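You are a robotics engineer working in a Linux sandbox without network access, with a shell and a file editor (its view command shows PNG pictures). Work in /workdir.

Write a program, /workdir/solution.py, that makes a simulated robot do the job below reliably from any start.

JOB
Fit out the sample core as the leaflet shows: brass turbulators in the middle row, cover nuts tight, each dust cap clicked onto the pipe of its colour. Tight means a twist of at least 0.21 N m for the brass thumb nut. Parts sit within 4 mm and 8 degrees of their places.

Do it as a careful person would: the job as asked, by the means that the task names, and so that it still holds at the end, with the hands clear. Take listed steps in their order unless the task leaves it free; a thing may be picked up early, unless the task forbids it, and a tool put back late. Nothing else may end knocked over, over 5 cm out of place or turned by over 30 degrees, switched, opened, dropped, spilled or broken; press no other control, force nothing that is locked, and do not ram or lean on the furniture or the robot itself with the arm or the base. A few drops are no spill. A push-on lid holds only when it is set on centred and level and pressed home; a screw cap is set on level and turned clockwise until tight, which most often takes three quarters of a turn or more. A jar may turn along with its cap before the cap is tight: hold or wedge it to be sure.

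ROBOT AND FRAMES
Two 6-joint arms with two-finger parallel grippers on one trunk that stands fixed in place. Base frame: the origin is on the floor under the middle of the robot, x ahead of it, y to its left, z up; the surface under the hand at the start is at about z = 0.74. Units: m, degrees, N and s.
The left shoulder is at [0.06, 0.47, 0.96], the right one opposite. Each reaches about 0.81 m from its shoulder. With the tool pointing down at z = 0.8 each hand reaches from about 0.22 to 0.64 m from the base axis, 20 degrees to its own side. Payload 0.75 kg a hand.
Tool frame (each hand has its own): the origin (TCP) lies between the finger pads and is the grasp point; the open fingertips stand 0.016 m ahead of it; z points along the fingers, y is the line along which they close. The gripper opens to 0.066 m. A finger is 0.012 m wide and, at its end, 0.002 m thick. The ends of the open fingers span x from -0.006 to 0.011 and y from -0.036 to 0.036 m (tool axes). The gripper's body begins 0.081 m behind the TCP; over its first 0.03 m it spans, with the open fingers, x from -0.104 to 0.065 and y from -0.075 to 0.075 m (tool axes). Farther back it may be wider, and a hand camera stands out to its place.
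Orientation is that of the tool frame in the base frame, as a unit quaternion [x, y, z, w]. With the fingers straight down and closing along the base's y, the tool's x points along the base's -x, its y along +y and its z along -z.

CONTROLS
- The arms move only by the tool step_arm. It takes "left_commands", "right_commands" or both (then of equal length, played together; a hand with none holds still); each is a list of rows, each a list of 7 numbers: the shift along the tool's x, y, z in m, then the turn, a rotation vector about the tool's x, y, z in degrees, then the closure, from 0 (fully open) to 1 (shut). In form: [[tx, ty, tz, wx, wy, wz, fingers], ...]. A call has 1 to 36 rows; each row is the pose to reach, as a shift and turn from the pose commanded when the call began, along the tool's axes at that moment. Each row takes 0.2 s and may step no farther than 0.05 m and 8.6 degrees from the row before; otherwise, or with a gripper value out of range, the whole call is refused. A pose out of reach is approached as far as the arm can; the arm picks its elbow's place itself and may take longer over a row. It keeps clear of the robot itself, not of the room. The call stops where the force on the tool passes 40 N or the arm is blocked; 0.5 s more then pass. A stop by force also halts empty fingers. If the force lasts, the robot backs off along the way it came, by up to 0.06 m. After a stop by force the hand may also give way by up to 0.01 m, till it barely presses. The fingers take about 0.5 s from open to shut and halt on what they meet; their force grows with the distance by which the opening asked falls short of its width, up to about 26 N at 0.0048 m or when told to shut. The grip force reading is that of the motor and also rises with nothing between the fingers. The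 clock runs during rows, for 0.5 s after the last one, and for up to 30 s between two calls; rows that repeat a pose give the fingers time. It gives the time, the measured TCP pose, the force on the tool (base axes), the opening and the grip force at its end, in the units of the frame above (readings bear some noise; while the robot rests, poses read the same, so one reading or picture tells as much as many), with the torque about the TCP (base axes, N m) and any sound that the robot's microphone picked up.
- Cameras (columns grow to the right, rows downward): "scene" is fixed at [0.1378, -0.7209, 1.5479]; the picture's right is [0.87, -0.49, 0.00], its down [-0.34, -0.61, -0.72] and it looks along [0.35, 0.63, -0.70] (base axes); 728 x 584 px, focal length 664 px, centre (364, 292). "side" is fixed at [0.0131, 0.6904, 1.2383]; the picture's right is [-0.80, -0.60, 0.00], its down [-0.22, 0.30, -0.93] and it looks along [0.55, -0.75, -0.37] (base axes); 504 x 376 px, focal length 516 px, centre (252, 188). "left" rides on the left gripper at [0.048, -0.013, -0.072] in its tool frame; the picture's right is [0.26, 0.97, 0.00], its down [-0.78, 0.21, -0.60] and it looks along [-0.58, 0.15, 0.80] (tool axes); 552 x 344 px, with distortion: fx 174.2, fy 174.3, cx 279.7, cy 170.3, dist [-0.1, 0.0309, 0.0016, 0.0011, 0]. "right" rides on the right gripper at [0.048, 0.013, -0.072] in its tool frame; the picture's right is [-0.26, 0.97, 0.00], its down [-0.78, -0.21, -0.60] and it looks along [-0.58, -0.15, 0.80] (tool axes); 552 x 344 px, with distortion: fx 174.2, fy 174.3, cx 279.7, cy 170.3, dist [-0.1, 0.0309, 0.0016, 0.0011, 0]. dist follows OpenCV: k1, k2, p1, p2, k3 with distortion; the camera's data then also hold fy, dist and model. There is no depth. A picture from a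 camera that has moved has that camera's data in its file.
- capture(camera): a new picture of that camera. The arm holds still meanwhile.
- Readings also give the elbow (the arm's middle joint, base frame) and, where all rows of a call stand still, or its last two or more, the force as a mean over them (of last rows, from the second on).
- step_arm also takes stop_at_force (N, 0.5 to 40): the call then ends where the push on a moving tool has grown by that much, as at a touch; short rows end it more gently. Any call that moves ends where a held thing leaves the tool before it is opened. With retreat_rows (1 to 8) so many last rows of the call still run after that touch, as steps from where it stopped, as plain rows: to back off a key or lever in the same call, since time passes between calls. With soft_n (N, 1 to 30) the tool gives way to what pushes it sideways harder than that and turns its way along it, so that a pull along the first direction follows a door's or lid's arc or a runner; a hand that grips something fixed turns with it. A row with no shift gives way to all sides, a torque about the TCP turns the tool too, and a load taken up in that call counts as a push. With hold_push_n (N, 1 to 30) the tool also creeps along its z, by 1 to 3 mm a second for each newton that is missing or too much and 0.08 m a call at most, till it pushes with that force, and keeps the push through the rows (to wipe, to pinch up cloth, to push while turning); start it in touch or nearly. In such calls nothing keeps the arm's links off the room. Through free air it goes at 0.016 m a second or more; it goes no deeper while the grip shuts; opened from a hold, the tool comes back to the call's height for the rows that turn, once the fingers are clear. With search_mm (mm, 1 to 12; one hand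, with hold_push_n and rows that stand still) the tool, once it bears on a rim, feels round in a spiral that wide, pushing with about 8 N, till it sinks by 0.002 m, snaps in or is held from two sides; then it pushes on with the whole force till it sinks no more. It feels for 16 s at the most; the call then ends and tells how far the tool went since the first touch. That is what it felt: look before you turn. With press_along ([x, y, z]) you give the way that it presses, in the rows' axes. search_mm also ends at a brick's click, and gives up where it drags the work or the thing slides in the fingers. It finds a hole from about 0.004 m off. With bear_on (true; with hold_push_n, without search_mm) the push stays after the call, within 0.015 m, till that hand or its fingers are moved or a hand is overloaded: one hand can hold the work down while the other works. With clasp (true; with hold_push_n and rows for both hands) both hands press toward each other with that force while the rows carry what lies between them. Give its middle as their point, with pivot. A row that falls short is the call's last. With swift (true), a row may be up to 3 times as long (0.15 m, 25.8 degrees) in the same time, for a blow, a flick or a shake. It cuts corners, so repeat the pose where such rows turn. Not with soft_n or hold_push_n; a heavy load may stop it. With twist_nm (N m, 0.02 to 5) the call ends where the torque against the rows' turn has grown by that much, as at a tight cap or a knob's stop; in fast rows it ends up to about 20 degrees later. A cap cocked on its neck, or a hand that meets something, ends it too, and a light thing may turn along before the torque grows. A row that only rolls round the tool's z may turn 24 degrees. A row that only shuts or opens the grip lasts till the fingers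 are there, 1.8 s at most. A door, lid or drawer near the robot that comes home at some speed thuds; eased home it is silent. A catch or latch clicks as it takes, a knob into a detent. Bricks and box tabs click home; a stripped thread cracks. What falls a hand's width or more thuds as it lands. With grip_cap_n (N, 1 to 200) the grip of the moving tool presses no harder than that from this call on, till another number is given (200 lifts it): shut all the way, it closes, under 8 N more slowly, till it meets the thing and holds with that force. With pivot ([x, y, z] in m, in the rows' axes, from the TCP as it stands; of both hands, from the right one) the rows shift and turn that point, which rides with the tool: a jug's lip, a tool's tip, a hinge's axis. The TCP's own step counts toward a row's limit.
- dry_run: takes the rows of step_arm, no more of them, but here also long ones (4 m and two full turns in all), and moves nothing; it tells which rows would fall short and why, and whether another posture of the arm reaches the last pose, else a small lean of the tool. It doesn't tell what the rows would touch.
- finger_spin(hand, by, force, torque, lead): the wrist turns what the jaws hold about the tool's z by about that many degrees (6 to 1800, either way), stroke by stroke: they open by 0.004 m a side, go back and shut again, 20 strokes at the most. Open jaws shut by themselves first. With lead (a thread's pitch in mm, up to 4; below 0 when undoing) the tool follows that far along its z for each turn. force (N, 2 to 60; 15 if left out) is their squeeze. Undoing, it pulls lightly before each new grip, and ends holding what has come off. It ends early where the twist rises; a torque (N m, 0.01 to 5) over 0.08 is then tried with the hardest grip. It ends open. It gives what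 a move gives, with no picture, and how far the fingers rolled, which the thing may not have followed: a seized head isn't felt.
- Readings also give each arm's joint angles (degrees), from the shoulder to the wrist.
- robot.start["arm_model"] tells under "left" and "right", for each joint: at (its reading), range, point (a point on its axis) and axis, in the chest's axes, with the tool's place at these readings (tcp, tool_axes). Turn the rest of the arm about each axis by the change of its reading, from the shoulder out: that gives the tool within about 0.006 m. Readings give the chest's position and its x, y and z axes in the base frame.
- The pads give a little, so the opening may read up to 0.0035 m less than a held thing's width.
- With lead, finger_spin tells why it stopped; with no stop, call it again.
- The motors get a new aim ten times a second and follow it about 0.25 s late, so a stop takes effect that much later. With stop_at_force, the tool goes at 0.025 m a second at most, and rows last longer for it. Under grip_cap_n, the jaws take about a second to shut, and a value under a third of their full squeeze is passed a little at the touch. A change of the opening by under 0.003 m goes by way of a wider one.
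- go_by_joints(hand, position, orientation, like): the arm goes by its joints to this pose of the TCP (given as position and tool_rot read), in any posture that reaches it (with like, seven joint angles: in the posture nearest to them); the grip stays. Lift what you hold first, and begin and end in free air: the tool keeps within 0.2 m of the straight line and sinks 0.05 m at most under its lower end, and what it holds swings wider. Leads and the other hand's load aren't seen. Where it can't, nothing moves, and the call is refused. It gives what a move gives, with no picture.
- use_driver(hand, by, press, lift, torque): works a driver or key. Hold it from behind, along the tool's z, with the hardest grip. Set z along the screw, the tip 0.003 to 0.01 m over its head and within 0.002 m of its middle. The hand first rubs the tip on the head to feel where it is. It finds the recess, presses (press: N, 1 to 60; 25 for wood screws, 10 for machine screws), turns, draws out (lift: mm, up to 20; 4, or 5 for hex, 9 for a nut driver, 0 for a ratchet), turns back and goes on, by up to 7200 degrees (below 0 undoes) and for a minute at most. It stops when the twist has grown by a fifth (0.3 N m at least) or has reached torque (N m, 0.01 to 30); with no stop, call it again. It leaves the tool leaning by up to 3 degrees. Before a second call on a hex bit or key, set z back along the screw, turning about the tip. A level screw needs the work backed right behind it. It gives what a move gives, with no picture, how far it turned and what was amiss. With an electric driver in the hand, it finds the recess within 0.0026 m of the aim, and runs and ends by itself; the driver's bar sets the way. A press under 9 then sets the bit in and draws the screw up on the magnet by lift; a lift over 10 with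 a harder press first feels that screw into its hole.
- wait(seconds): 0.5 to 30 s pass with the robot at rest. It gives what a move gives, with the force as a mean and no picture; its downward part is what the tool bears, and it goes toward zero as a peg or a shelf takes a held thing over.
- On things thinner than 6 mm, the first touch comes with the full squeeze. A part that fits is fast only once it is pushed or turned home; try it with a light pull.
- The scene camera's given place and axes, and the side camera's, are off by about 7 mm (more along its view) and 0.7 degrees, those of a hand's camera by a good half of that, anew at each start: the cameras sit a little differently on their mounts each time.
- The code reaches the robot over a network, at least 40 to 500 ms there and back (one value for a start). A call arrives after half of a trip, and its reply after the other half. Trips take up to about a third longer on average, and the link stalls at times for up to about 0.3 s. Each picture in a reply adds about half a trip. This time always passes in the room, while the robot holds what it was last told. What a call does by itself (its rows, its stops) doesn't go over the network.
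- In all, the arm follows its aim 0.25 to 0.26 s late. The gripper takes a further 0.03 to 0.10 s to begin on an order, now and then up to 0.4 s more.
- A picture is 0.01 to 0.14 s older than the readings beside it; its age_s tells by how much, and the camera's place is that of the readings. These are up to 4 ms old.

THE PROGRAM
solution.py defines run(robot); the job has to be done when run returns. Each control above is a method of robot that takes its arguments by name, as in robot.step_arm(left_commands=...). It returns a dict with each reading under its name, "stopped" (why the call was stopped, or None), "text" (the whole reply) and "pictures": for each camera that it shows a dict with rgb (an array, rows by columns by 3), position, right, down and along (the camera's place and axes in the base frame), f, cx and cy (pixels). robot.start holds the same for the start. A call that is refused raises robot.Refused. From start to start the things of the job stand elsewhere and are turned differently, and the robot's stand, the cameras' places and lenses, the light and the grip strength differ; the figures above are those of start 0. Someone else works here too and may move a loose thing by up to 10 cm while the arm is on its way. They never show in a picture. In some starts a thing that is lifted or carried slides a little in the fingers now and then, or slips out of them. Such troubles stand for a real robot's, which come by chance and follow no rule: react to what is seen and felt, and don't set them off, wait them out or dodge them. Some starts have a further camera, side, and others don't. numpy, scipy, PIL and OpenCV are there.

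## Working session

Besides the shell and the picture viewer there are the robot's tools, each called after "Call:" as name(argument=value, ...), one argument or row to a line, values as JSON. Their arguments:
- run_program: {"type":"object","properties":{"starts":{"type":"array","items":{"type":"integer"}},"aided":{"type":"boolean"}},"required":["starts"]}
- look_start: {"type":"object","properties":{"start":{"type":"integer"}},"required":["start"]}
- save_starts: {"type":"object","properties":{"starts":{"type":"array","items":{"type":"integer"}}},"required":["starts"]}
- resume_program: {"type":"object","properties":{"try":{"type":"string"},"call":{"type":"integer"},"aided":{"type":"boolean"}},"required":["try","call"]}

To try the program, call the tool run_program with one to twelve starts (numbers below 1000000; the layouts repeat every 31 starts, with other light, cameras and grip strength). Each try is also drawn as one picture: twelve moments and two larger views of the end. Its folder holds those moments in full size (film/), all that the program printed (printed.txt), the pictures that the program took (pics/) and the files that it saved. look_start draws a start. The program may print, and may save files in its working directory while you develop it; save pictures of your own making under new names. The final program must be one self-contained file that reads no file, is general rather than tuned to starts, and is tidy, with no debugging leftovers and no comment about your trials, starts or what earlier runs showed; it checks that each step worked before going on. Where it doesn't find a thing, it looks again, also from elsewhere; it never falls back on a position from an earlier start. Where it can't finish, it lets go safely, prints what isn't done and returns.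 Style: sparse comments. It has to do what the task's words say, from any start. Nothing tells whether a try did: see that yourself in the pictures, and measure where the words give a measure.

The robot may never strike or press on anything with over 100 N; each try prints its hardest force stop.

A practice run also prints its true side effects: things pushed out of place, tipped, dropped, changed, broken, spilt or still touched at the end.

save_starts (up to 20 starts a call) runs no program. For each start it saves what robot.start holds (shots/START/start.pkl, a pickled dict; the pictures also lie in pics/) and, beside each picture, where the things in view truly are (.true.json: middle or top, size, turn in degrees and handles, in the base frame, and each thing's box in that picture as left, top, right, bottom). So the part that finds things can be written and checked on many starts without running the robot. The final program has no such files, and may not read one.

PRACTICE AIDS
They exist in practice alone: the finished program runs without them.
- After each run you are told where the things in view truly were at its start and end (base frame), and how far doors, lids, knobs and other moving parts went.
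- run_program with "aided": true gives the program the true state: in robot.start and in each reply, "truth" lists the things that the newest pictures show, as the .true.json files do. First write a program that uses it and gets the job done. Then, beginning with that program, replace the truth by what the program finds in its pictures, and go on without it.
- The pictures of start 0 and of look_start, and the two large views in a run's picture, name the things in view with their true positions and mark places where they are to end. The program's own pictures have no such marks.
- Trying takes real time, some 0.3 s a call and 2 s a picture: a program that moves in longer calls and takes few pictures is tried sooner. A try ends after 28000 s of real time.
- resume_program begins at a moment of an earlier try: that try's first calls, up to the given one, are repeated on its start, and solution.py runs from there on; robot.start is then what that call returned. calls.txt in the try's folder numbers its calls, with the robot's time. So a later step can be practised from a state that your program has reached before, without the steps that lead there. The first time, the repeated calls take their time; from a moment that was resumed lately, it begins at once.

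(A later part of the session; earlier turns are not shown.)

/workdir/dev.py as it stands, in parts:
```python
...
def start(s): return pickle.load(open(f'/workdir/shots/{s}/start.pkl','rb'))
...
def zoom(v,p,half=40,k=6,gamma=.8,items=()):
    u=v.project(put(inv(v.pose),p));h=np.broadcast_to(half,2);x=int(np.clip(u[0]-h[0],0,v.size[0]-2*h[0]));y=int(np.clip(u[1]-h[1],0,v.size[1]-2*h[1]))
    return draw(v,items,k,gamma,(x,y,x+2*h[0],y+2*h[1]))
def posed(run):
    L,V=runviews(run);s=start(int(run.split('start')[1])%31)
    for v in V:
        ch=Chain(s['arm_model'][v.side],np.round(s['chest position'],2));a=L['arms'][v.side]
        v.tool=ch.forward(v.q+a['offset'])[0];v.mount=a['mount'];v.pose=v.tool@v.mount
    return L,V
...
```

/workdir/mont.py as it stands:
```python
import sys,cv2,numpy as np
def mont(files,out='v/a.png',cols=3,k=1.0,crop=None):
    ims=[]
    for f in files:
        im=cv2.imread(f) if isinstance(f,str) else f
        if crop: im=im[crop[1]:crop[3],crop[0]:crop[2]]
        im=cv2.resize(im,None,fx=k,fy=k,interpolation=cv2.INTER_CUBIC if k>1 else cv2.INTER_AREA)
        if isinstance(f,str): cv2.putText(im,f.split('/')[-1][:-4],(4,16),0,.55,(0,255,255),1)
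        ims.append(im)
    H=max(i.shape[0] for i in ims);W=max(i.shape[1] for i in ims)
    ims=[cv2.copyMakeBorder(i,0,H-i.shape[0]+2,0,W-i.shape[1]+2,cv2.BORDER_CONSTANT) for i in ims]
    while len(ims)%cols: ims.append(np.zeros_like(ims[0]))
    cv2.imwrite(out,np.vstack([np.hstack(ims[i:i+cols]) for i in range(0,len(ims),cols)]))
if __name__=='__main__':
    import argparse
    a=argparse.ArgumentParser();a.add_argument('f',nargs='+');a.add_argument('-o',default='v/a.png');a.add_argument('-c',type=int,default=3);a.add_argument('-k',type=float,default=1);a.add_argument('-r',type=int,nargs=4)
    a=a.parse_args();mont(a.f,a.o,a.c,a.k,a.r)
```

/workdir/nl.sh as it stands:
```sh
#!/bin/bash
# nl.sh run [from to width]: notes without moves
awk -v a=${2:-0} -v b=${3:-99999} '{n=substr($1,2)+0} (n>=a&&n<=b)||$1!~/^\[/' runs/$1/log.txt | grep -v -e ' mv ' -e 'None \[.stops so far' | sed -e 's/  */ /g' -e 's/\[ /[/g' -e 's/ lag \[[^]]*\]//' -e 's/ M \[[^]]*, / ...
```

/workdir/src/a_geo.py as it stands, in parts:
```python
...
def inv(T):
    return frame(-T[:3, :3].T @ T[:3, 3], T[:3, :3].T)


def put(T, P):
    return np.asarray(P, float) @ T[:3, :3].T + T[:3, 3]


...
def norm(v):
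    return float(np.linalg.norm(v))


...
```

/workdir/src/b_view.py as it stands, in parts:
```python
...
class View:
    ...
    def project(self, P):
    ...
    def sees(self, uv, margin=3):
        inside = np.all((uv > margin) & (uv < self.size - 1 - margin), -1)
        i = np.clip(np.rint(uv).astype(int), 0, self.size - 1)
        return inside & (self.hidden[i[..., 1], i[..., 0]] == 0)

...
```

```bash
cd /workdir; n=$(grep -n 'DONE 3' runs/034_start13/log.txt | head -1 | sed 's/.*\[\([0-9]*\)\].*/\1/'); ./nl.sh 034_start13 $n 9999 170 | head -48;  echo; grep -B6 -A3 'passed its limit' runs/034_start10/log.txt | sed -e 's/  */ /g' | cut -c1-220
```

```text
[626] DONE 3
[626] PICK red cap left [348.79 -161.92 756.99] lean 42 az -60
[637] HOVER [534.66 61.56 815.06] az -61 [1.74 -0.12 0.19 -0.11 0.34 0. ] [(35, 0.95), (35, 0.95)]
[637] APPEARS [0.67 0.71 1.22 -0.01 0.22 0.13] 127 0.84
[643] NOTE docked [0.8 0.16 -0.48] op 22.0 Fo [2. -1. 4.] Mz [-0.13] [([536, 66, 823], -147.0, 1)]
[645] NOTE slip [-0.49 -0.11 -3.35] op 22.0 Fo [-0. -1. 1.] Mz [0.09] [([535, 66, 821], -148.0, 1)]
[647] NOTE on [-0.2 -0.17 -10.83] op 22.0 Fo [-2. -1. 3.] Mz [-0.09] [([535, 66, 813], -148.0, 1)]
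[649] NOTE press 8 [-0.55 -0.27 -12.07] op 22.0 Fo [5. -2. 5.] Mz [-0.13] [([535, 66, 812], -148.0, 1)]
[651] NOTE press 12 [-0.25 -0.38 -13.07] op 22.0 Fo [4. -4. 11.] Mz [-0.06] [([535, 65, 811], -148.0, 1)]
[653] NOTE press 16 [0.17 -0.51 -13.23] op 22.0 Fo [6. -4. 15.] Mz [-0.13] [([535, 65, 811], -148.0, 1)]
[655] NOTE press 20 [0.1 -0.58 -13.28] op 22.0 Fo [5. -3. 18.] Mz [-0.05] [([535, 65, 811], -148.0, 1)]
[657] NOTE press 24 [0.21 -0.61 -12.99] op 22.0 Fo [7. -5. 21.] Mz [-0.11] [([535, 65, 811], -148.0, 1)]
[659] NOTE eased [-0.07 -0.95 -13.04] op 22.0 Fo [-3. 1. -1.] Mz [0.1] [([535, 65, 811], -148.0, 1)]
[668] NOTE press 10 [0.03 2.63 -4.65] op 0.3 Fo [0. -2. 10.] Mz [0.12] [([535, 65, 811], -148.0, 0)]
[670] NOTE press 16 [0.24 3.09 -4.9 ] op 0.3 Fo [3. -2. 15.] Mz [0.03] [([535, 65, 811], -148.0, 0)]
[672] NOTE press 22 [0.03 2.89 -4.64] op 0.3 Fo [4. -4. 17.] Mz [0.05] [([535, 65, 811], -148.0, 0)]
[674] NOTE press 28 [0.09 2.83 -4.73] op 0.3 Fo [8. -6. 22.] Mz [-0.12] [([535, 65, 811], -148.0, 0)]
[676] NOTE press 34 [0.1 3. -4.62] op 0.3 Fo [7. -7. 26.] Mz [0.07] [([535, 65, 811], -148.0, 1)]
[678] NOTE eased [-0. 2.49 -4.48] op 0.3 Fo [-2. 1. 3.] Mz [-0.09] [([535, 65, 811], -148.0, 0)]
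[686] NOTE press 10 [-0.18 3.99 -4.73] op 0.3 Fo [2. -1. 10.] Mz [-0.06] [([535, 65, 811], -148.0, 0)]
[688] NOTE press 16 [-0.22 3.75 -4.64] op 0.3 Fo [5. -3. 16.] Mz [-0.03] [([535, 65, 811], -148.0, 0)]
[690] NOTE press 22 [-0.08 3.92 -4.98] op 0.3 Fo [6. -5. 16.] Mz [0.06] [([535, 65, 811], -148.0, 0)]
[692] NOTE press 28 [-0.05 3.88 -4.93] op 0.3 Fo [9. -6. 23.] Mz [-0.13] [([535, 65, 811], -148.0, 0)]
[694] NOTE press 34 [-0.03 4.05 -4.8 ] op 0.3 Fo [8. -8. 27.] Mz [0.1] [([535, 65, 811], -148.0, 1)]
[696] NOTE eased [0.08 3.55 -4.6 ] op 0.3 Fo [-2. 2. 2.] Mz [0.12] [([535, 65, 811], -148.0, 0)]
[704] NOTE press 10 [0.34 2.65 -5.09] op 0.3 Fo [2. -1. 13.] Mz [0.01] [([535, 65, 811], -148.0, 0)]
[706] NOTE press 16 [0.26 2.8 -4.62] op 0.3 Fo [4. -4. 16.] Mz [-0.05] [([535, 65, 811], -148.0, 0)]
[708] NOTE press 22 [0.45 2.79 -4.87] op 0.3 Fo [5. -5. 20.] Mz [0.09] [([535, 65, 811], -148.0, 0)]
[710] NOTE press 28 [0.49 2.76 -4.83] op 0.3 Fo [9. -6. 22.] Mz [-0.14] [([535, 65, 811], -148.0, 0)]
[712] NOTE press 34 [0.59 2.76 -4.82] op 0.3 Fo [10. -8. 27.] Mz [0.1] [([535, 65, 811], -148.0, 1)]
[714] NOTE eased [0.2 2.51 -4.55] op 0.3 Fo [-0. 1. 3.] Mz [-0.1] [([535, 65, 811], -148.0, 0)]
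[715] LOST Trouble('the red cap does not click') [531.87 71.39 874. ]
[719] odd []
[719] PICK blue cap right [394.73 -6.75 756.99] lean 9 az 54
[731] HOVER [533.43 -208.44 815.06] az 54 [1.32 -0.13 -1.21 -0.06 -0.09 0. ] [(31, 1.0), (31, 1.0)]
[731] APPEARS [1.18 1.47 1.16 0.05 0.03 0.19] 91 0.81
[739] NOTE docked [-0.43 0.51 1.62] op 21.6 Fo [-1. -0. 1.] Mz [-0.01] []
[741] NOTE slip [-0.71 -0.14 -0.67] op 21.6 Fo [-5. -3. 3.] Mz [-0.03] []
[743] NOTE slip [-1.57 -0.81 -4.6 ] op 21.6 Fo [-6. -3. 0.] Mz [-0.03] []
[745] NOTE on [-0.79 -0.68 -10.47] op 21.6 Fo [0. -2. 4.] Mz [0.06] []
[747] NOTE press 8 [-1.3 -0.99 -12.96] op 21.6 Fo [1. 0. 6.] Mz [0.05] []
[748] >> step_arm None ['heard: snap']
[749] NOTE press 12 [-1.09 -1.13 -13.98] op 21.6 Fo [2. 0. 10.] Mz [0.02] []
[751] NOTE eased [-1.23 -1.04 -13.8 ] op 21.6 Fo [-4. 0. 1.] Mz [0.03] []
[753] DONE 5

[515] mv l 3 [580.22 119.02 885.91] q [ 44. 56. 40. -33. 73. 72.] lag [-0.2 -0.93 0.22 0.02 -0.81 0.25] F [-4.1 4.1 0.6] M [0.09, 0.04, 0.1] op 26.8 25.4 t 992.6 
[516] mv l 2 [579.28 119.65 877.78] q [ 44. 55. 42. -33. 71. 73.] lag [-0.13 -3.24 -0.38 -0.17 -0.36 -0.04] F [ 11. -10.4 -2. ] M [0.08, 0.12, 0.12] op 26.8 25.1 t 993.7 
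[517] mv l 2 [578.6 118.64 877.67] q [ 44. 55. 43. -33. 71. 74.] lag [ 0.08 -0.54 -0.71 -0.23 -0.24 -0.14] F [-9.3 8.7 -0.8] M [-0.16, -0.01, -0.02] op 26.8 24.9 t 994.8 
[518] mv l 2 [580.75 116.96 879.45] q [ 44. 56. 41. -33. 72. 74.] lag [-0.19 -0.8 0.21 -0.37 -0.9 0.1 ] F [-6.2 5.6 -0.5] M [-0.09, -0.02, -0.03] op 26.8 25.0 t 996.0 
[519] mv l 2 [579. 119.12 871.72] q [ 44. 56. 42. -33. 71. 74.] lag [-0.21 -3.43 0.72 -0.3 -1.05 0.05] F [ 10.6 -10.4 -1. ] M [0.06, 0.15, 0.11] op 26.8 24.6 t 997.1 
[520] mv l 2 [579.01 119.22 871.51] q [ 44. 56. 43. -33. 71. 74.] lag [-0.2 -3.46 0.83 -0.33 -1.25 0.13] F [ 10.7 -10. -1. ] M [0.1, 0.14, 0.1] op 26.8 24.8 t 998.2 
[521] >> step_arm stopped in row 2 (left hand): the force on the tool passed its limit at 40 N (the readings are from after the stop); the commanded pose is now the measured one ['stopped in row 2 (left hand): the force 
[522] mv l 0 [578.82 117.79 869.67] q [ 44. 56. 43. -33. 70. 74.] lag [-0.05 -1.98 -0.63 0.13 0.18 -0.21] F [ 6.8 -7.5 0.2] M [0.14, 0.01, 0.09] op 26.8 25.1 t 1000.2 
[522] mv l 2 [578.82 117.79 869.67] q [ 44. 56. 43. -33. 70. 74.] lag [-0.05 -1.98 -0.63 0.13 0.18 -0.21] F [ 6.8 -7.5 0.2] M [0.14, 0.01, 0.09] op 26.8 25.1 t 1000.2 
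[523] mv l 2 [579.23 117.68 868.14] q [ 44. 56. 43. -33. 70. 74.] lag [-0.21 -0.91 -0.09 -0.47 -0.5 0.51] F [-2.2 -3.1 5.5] M [0.21, 0.32, 0.19] op 26.8 24.7 t 1001.4 
```

```bash
cd /workdir; for r in runs/034*; do echo $(basename $r | cut -c5-) $(for n in gasket cover; do grep "INHAND $n" $r/log.txt | sed -e 's/  */ /g' -e 's/\[ /[/g' -e 's/ \]/]/g' | awk -v n=$n '{k++; split($0,a,"holes "); l=a[2]; sub(/ op.*/,"",l); sh=$11; if(k==4)f=l} END{printf "%s n=%d sh %s first %s last %s | ",n,k-3,sh,f,l}'; done); done; for r in runs/034*; do echo $(basename $r | cut -c5-) $(grep -o -e 'span [0-9.]*' -e 'NOTE slip' -e 'NOTE on' -e 'NOTE press [0-9]*' -e 'heard: [a-z]*' -e 'DONE [2-5]' $r/log.txt | sed -e 's/NOTE //' -e 's/press /p/' -e 's/heard: //' -e 's/DONE /|/' | tr '\n' ' ' | cut -c1-200); done; grep -n -i "snap" runs/034_start13/calls.txt | head -3; sed -n 650p runs/034_start13/calls.txt
```

```text
start0 gasket n=2 sh 0.88 first [1.19 -0.27 -5.13 0.56 -0.26 -5.39] last [0.96 0.53 -20.42 0.83 0.53 -20.31] | cover n=3 sh 0.68 first [0.93 0.71 -2.13 0.86 0.71 -2.03] last [1.4 0.76 -12.87 1.08 0.76 -12.99] |
start1 gasket n=3 sh 0.88 first [0.79 -0.94 -4.11 1.17 -0.94 -4.] last [-0.28 1.11 -20.29 0.52 1.12 -20.25] | cover n=2 sh 0.63 first [-0.27 0.01 -5.82 -0.23 0.01 -5.63] last [-0.95 0.35 -12.71 0.07 0.35 -12.89] |
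start10 gasket n=3 sh 0.87 first [1.65 0.91 0.26 1.42 0.92 -1.11] last [0.17 -0.91 -18.43 0.71 -0.91 -18.91] | cover n=2 sh 0.64 first [0.2 0.62 -4.58 0.4 0.62 -4.4] last [0.43 0.85 -12.77 0.67 0.85 -12.91] |
start13 gasket n=2 sh 0.91 first [0.82 -0.67 -4.81 -0.08 -0.67 -5.16] last [1.37 0.62 -19.91 0.74 0.62 -19.32] | cover n=3 sh 0.71 first [-0.18 0.57 -2.35 0.65 0.58 -3.73] last [0.39 0.51 -12.18 0.7 0.51 -11.98] |
start16 gasket n=3 sh 0.86 first [-0.58 -0.42 -4.46 0. -0.42 -4.1] last [-0.79 -0.17 -23.11 -0.72 -0.17 -22.32] | cover n=3 sh 0.69 first [0.38 0.3 -3.87 0.39 0.3 -3.53] last [1.15 0.14 -13.3 0.84 0.14 -13.06] |
start17 gasket n=3 sh 0.86 first [0.06 0.07 -3.8 0.14 0.07 -3.47] last [2.01 -0.79 -15.55 1.1 -0.79 -15.38] | cover n=3 sh 0.75 first [-0.16 0.3 -3.41 -0.86 0.31 -3.77] last [-1.12 -0.73 -12.29 -1.26 -0.73 -12.39] |
start23 gasket n=3 sh 0.90 first [-0.07 -0.74 -2.82 -0.47 -0.74 -2.9] last [0.47 -0.64 -20.13 -0.55 -0.64 -20.45] | cover n=5 sh 0.75 first [2.07 -0.09 -0.99 1.53 -0.09 -1.93] last [0.8 1.01 -10.6 -0.91 1.03 -12.98] |
start24 gasket n=3 sh 0.96 first [-1.21 -0.41 -4.52 -0.1 -0.41 -4.01] last [0.09 0.75 -19.26 0.66 0.75 -19.09] | cover n=3 sh 0.77 first [1.06 0.12 -1.48 1.47 0.13 -3.42] last [0.38 0.47 -12.73 1.26 0.47 -13.3] |
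start25 gasket n=3 sh 0.85 first [0.55 -0.46 -3.97 1.2 -0.46 -4.27] last [0.41 -0.44 -21.92 0.17 -0.44 -22.21] | cover n=3 sh 0.72 first [0.61 0.6 -1.85 0.14 0.6 -1.53] last [0.7 0.05 -13.02 0.77 0.05 -12.86] |
start30 gasket n=3 sh 0.88 first [1.3 0.98 -0.61 1.47 0.99 -1.47] last [1.47 0.79 -18.74 2.15 0.79 -19.97] | cover n=3 sh 0.70 first [0.7 0.75 -1.6 0.89 0.75 -2.31] last [-0.39 0.53 -12.48 -0.34 0.54 -12.78] |
start4 gasket n=3 sh 0.83 first [1.52 -0.01 0.19 1.5 -0.01 -0.59] last [2. -0.68 -17.38 2.52 -0.68 -18.14] | cover n=3 sh 0.59 first [0.16 0.94 -2.12 1.03 0.95 -2.21] last [-1.46 0.54 -11.43 -0.12 0.55 -12.6] |
start8 gasket n=3 sh 0.93 first [0.36 -0.55 -4.21 -0.64 -0.55 -3.93] last [1.12 0.47 -20.77 -0.03 0.48 -20.69] | cover n=7 sh 0.62 first [1.32 0.72 0.19 1.61 0.72 -0.93] last [-5.84 3.1 0.66 10.65 3.9 0.47] |
start0 span 0.5 |2 slip slip on snap p8 |4 slip slip on p8 snap p12 |5
start1 span 0.4 |2 span 0.8 |3 slip slip slip on p8 p12 snap p16 |4 slip slip slip on p8 p12 snap p16 |5
start10 span 0.6 |2 span 0.6 |3 slip slip on p8 snap p12 |4 slip slip on snap p8 |5
start13 span 0.3 |2 span 1.2 |3 slip on p8 p12 p16 p20 p24 p10 p16 p22 p28 p34 p10 p16 p22 p28 p34 p10 p16 p22 p28 p34 slip slip on p8 snap p12 |5
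start16 span 0.3 |2 span 0.6 |3 slip slip on p8 snap p12 |4 slip slip on p8 snap p12 |5
start17 span 0.5 |2 span 0.6 |3 slip slip slip on p8 p12 snap p16 |4 slip slip on p8 snap p12 |5
start23 span 0.3 |2 span 0.7 |3 slip slip slip slip on p8 p12 snap p16 |4 slip slip slip slip on p8 p12 p16 snap p20 pop snap |5
start24 span 0.4 |2 span 0.5 |3 slip on p8 snap p12 |4 slip slip on p8 snap p12 |5
start25 span 0.8 |2 slip slip on p8 p12 p16 snap p20 |4 slip slip on snap p8 |5
start30 span 0.5 |2 slip slip on p8 snap p12 |4 slip on p8 p12 snap p16 |5
start4 span 0.6 |2 span 1.1 |3 slip slip on p8 snap p12 |4 slip slip on p8 p12 snap p16 |5
start8
650 1442.1 s step_arm
```

```bash
cd /workdir; cat > t63.py <<'E'
from dev import *
ims=[]
for run,p,lo,hi in(('034_start0',[.306,-.313,.754],500,535),('034_start25',[.273,-.075,.754],483,512),('034_start30',[.416,-.063,.747],585,620)):
    L,V=posed(run);p=np.array(p);off=L['core'][:3,3]-np.array({'034_start0':[.535,-.07,.812],'034_start25':[.535,-.02,.812],'034_start30':[.585,-.07,.812]}[run]);p=p+off
    k=0
    for v in V:
        P=put(inv(v.pose),p);uv=v.project(P)
        if lo<=v.n<=hi and P[2]>0 and v.sees(uv[None],15)[0] and k<5:
            print(run,v.n,v.side,'%.2f'%norm(P));ims.append(zoom(v,p,30,5));k+=1
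mont(ims,cols=5)
E
python t63.py; ./nl.sh 034_start23 690 9999 150 | grep -B3 -A4 pop
```

```text
034_start0 515 right 0.26
034_start25 484 right 0.25
034_start25 489 left 0.33
034_start25 492 right 0.33
034_start25 495 left 0.29
034_start25 507 left 0.44
034_start30 587 right 0.28
034_start30 590 left 0.10
034_start30 595 right 0.29
034_start30 598 left 0.10
034_start30 603 right 0.28
[719] NOTE press 16 [0.52 0.53 -13.15] op 21.4 Fo [10. 7. 6.] Mz [0.01] [([534, -205, 812], -120.0, 1)]
[720] >> step_arm None ['heard: snap']
[721] NOTE press 20 [0.73 0.88 -14.28] op 21.4 Fo [11. 7. 9.] Mz [0.02] [([535, -205, 811], -120.0, 2)]
[722] >> step_arm None ['heard: pop']
[723] NOTE eased [0.91 1.34 -14.26] op 21.4 Fo [1. 1. -2.] Mz [-0.07] [([535, -205, 811], -119.0, 2)]
[724] >> step_arm None ['heard: snap']
[725] DONE 5
```

View /workdir/v/a.png

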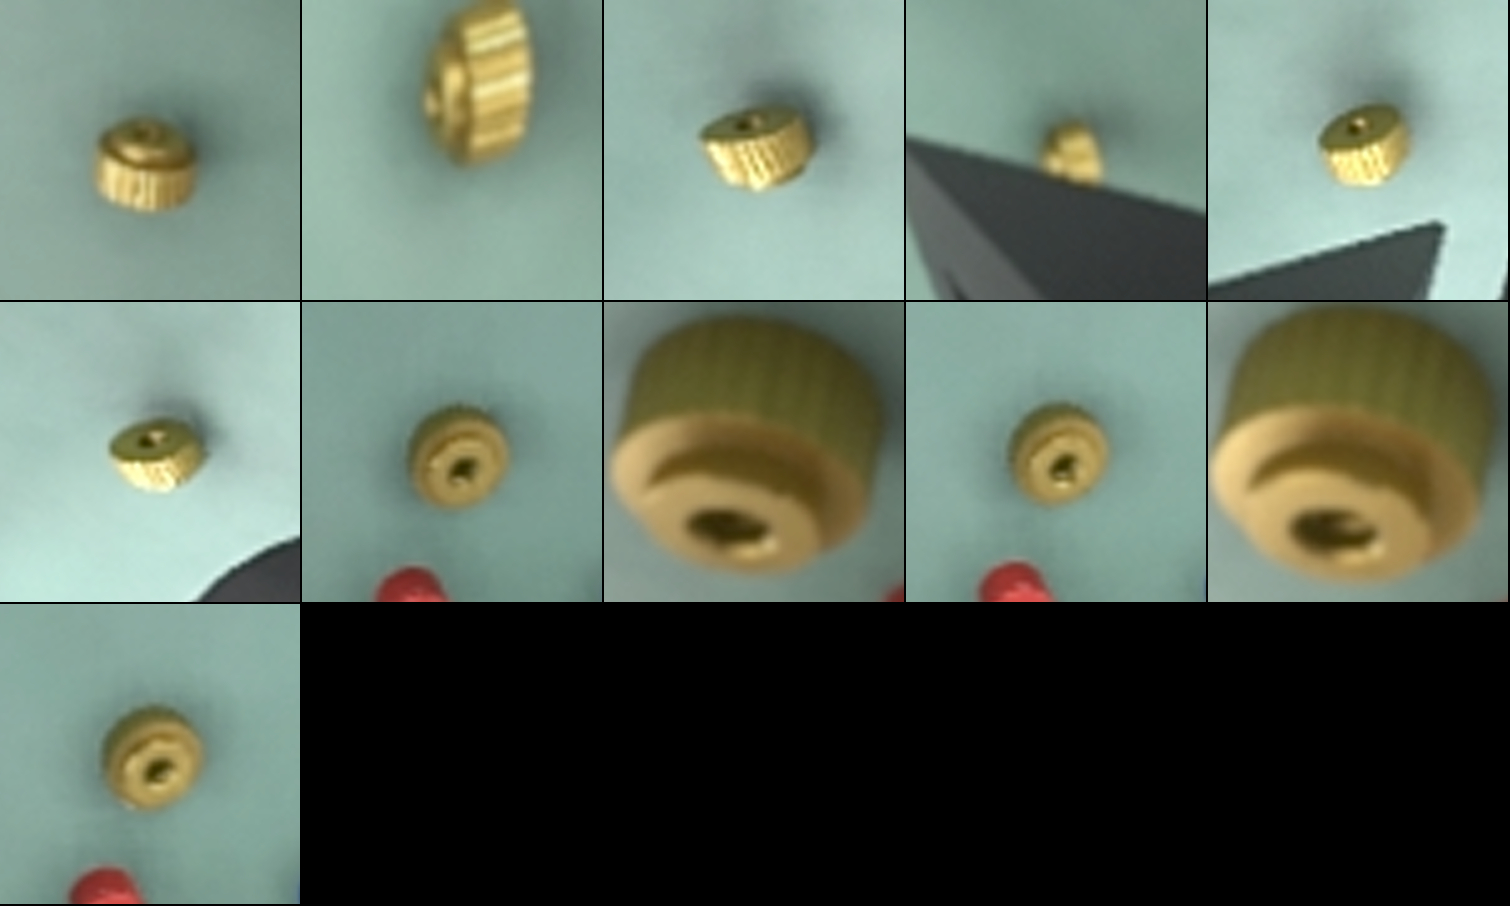

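```bash
cd /workdir; python -c "
from dev import *
s=start(0);m=s['arm_model']['left'];print(m['range'],m['axis'])
"; for r in runs/02[5-9]* runs/03[0-2]*; do grep -H -e "left the tool" -e Slipped -e "Trying" $r/log.txt $r/printed.txt | cut -c1-110; done | head -20; grep -n "drum\|\.lying\|find_round\|all_blocks" src/*.py | cut -c1-150
```

```text
[[-175.0, 175.0], [-104.0, 70.0], [0.0, 0.0], [2.0, 178.0], [-175.0, 175.0], [-105.0, 126.0], [-175.0, 175.0]] [[0.0, 0.0, -1.0], [0.7691, 0.6391, 0.0], [0.0, 0.0, 0.0], [0.7691, 0.6391, 0.0], [-0.6372, 0.7667, -0.0782], [0.7691, 0.6391, 0.0001], [0.0068, -0.0084, 0.9999]]
runs/027_start25/log.txt:[70]    >> step_arm stopped in row 9 (right hand): the held thing left the tool; the 
runs/028_start13/log.txt:[250]    >> step_arm stopped in row 24 (right hand): the held thing left the tool; th
runs/028_start13/log.txt:    raise Slipped("the %s has moved" % self.kind.name)
runs/028_start13/log.txt:<run_path>.Slipped: the thumb nut has moved
runs/028_start13/printed.txt:Trying again: the thumb nut has moved
runs/028_start13/printed.txt:Trying again: the thumb nut has moved
runs/028_start13/printed.txt:Trying again: the thumb nut has moved
runs/028_start13/printed.txt:Trying again: the thumb nut has moved
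runs/028_start13/printed.txt:<run_path>.Slipped: the thumb nut has moved
runs/028_start25/log.txt:[69]    >> step_arm stopped in row 8 (right hand): the held thing left the tool; the 
runs/028_start25/printed.txt:Trying again: a part slipped from the right hand
runs/028_start25/printed.txt:Trying again: the thumb nut has moved
runs/030_start0/log.txt:    raise Slipped("the %s has moved" % self.kind.name)
runs/030_start0/log.txt:<run_path>.Slipped: the thumb nut has moved
runs/030_start0/printed.txt:Trying again: a part slipped from the right hand
runs/030_start0/printed.txt:Trying again: the thumb nut has moved
runs/030_start0/printed.txt:Trying again: the thumb nut has moved
runs/030_start0/printed.txt:Trying again: the thumb nut has moved
runs/030_start0/printed.txt:Trying again: the thumb nut has moved
runs/030_start0/printed.txt:<run_path>.Slipped: the thumb nut has moved
src/b_view.py:108:    def drum(self, eye, foot, height, radius, hue, fall, n=36, tag=0):
src/c_parts.py:120:        e.drum(eye, -wall * Z, wall, self.radius, self.hue, 0.4)
src/e_bench.py:19:        self.lying, self.standing = [], []
src/e_bench.py:117:    def all_blocks(self, but=None):
src/e_bench.py:118:        return self.fixed_blocks() + [block(frame(p), (0, 0), 0, kind.radius) for kind, p in self.lying if p is not but]
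src/e_bench.py:126:                    self.lying = [(k, q) for k, q in self.lying if norm(q - p) > 0.02 and (k is not kind or k is THUMB_NUT)]
src/e_bench.py:127:                    self.lying.append((kind, p))
src/e_bench.py:129:    def find_rounds(self, wanted):
src/e_bench.py:141:        known = [kind for kind, _ in self.lying]
src/e_bench.py:144:    def find_round(self, kind):
src/e_bench.py:145:        if not self.find_rounds([kind]):
src/e_bench.py:147:        return [p for other, p in self.lying if other is kind]
src/g_plates.py:61:        arm, blocks, lanes = self.arm, self.bench.all_blocks(), []
src/h_small.py:33:        return arm.face(p, self.grip(lean), self.bench.all_blocks(p), lambda _: self.wide)
src/h_small.py:39:        bench.lying = [(kind, q) for kind, q in bench.lying if q is not p]
src/h_small.py:66:        blocks = self.bench.all_blocks(p)
src/h_small.py:81:        self.bench.lying.append((self.kind, place))
src/h_small.py:90:            parts = self.bench.find_round(self.kind)
src/h_small.py:125:        blocks, runs = self.bench.all_blocks(), [[]]
```

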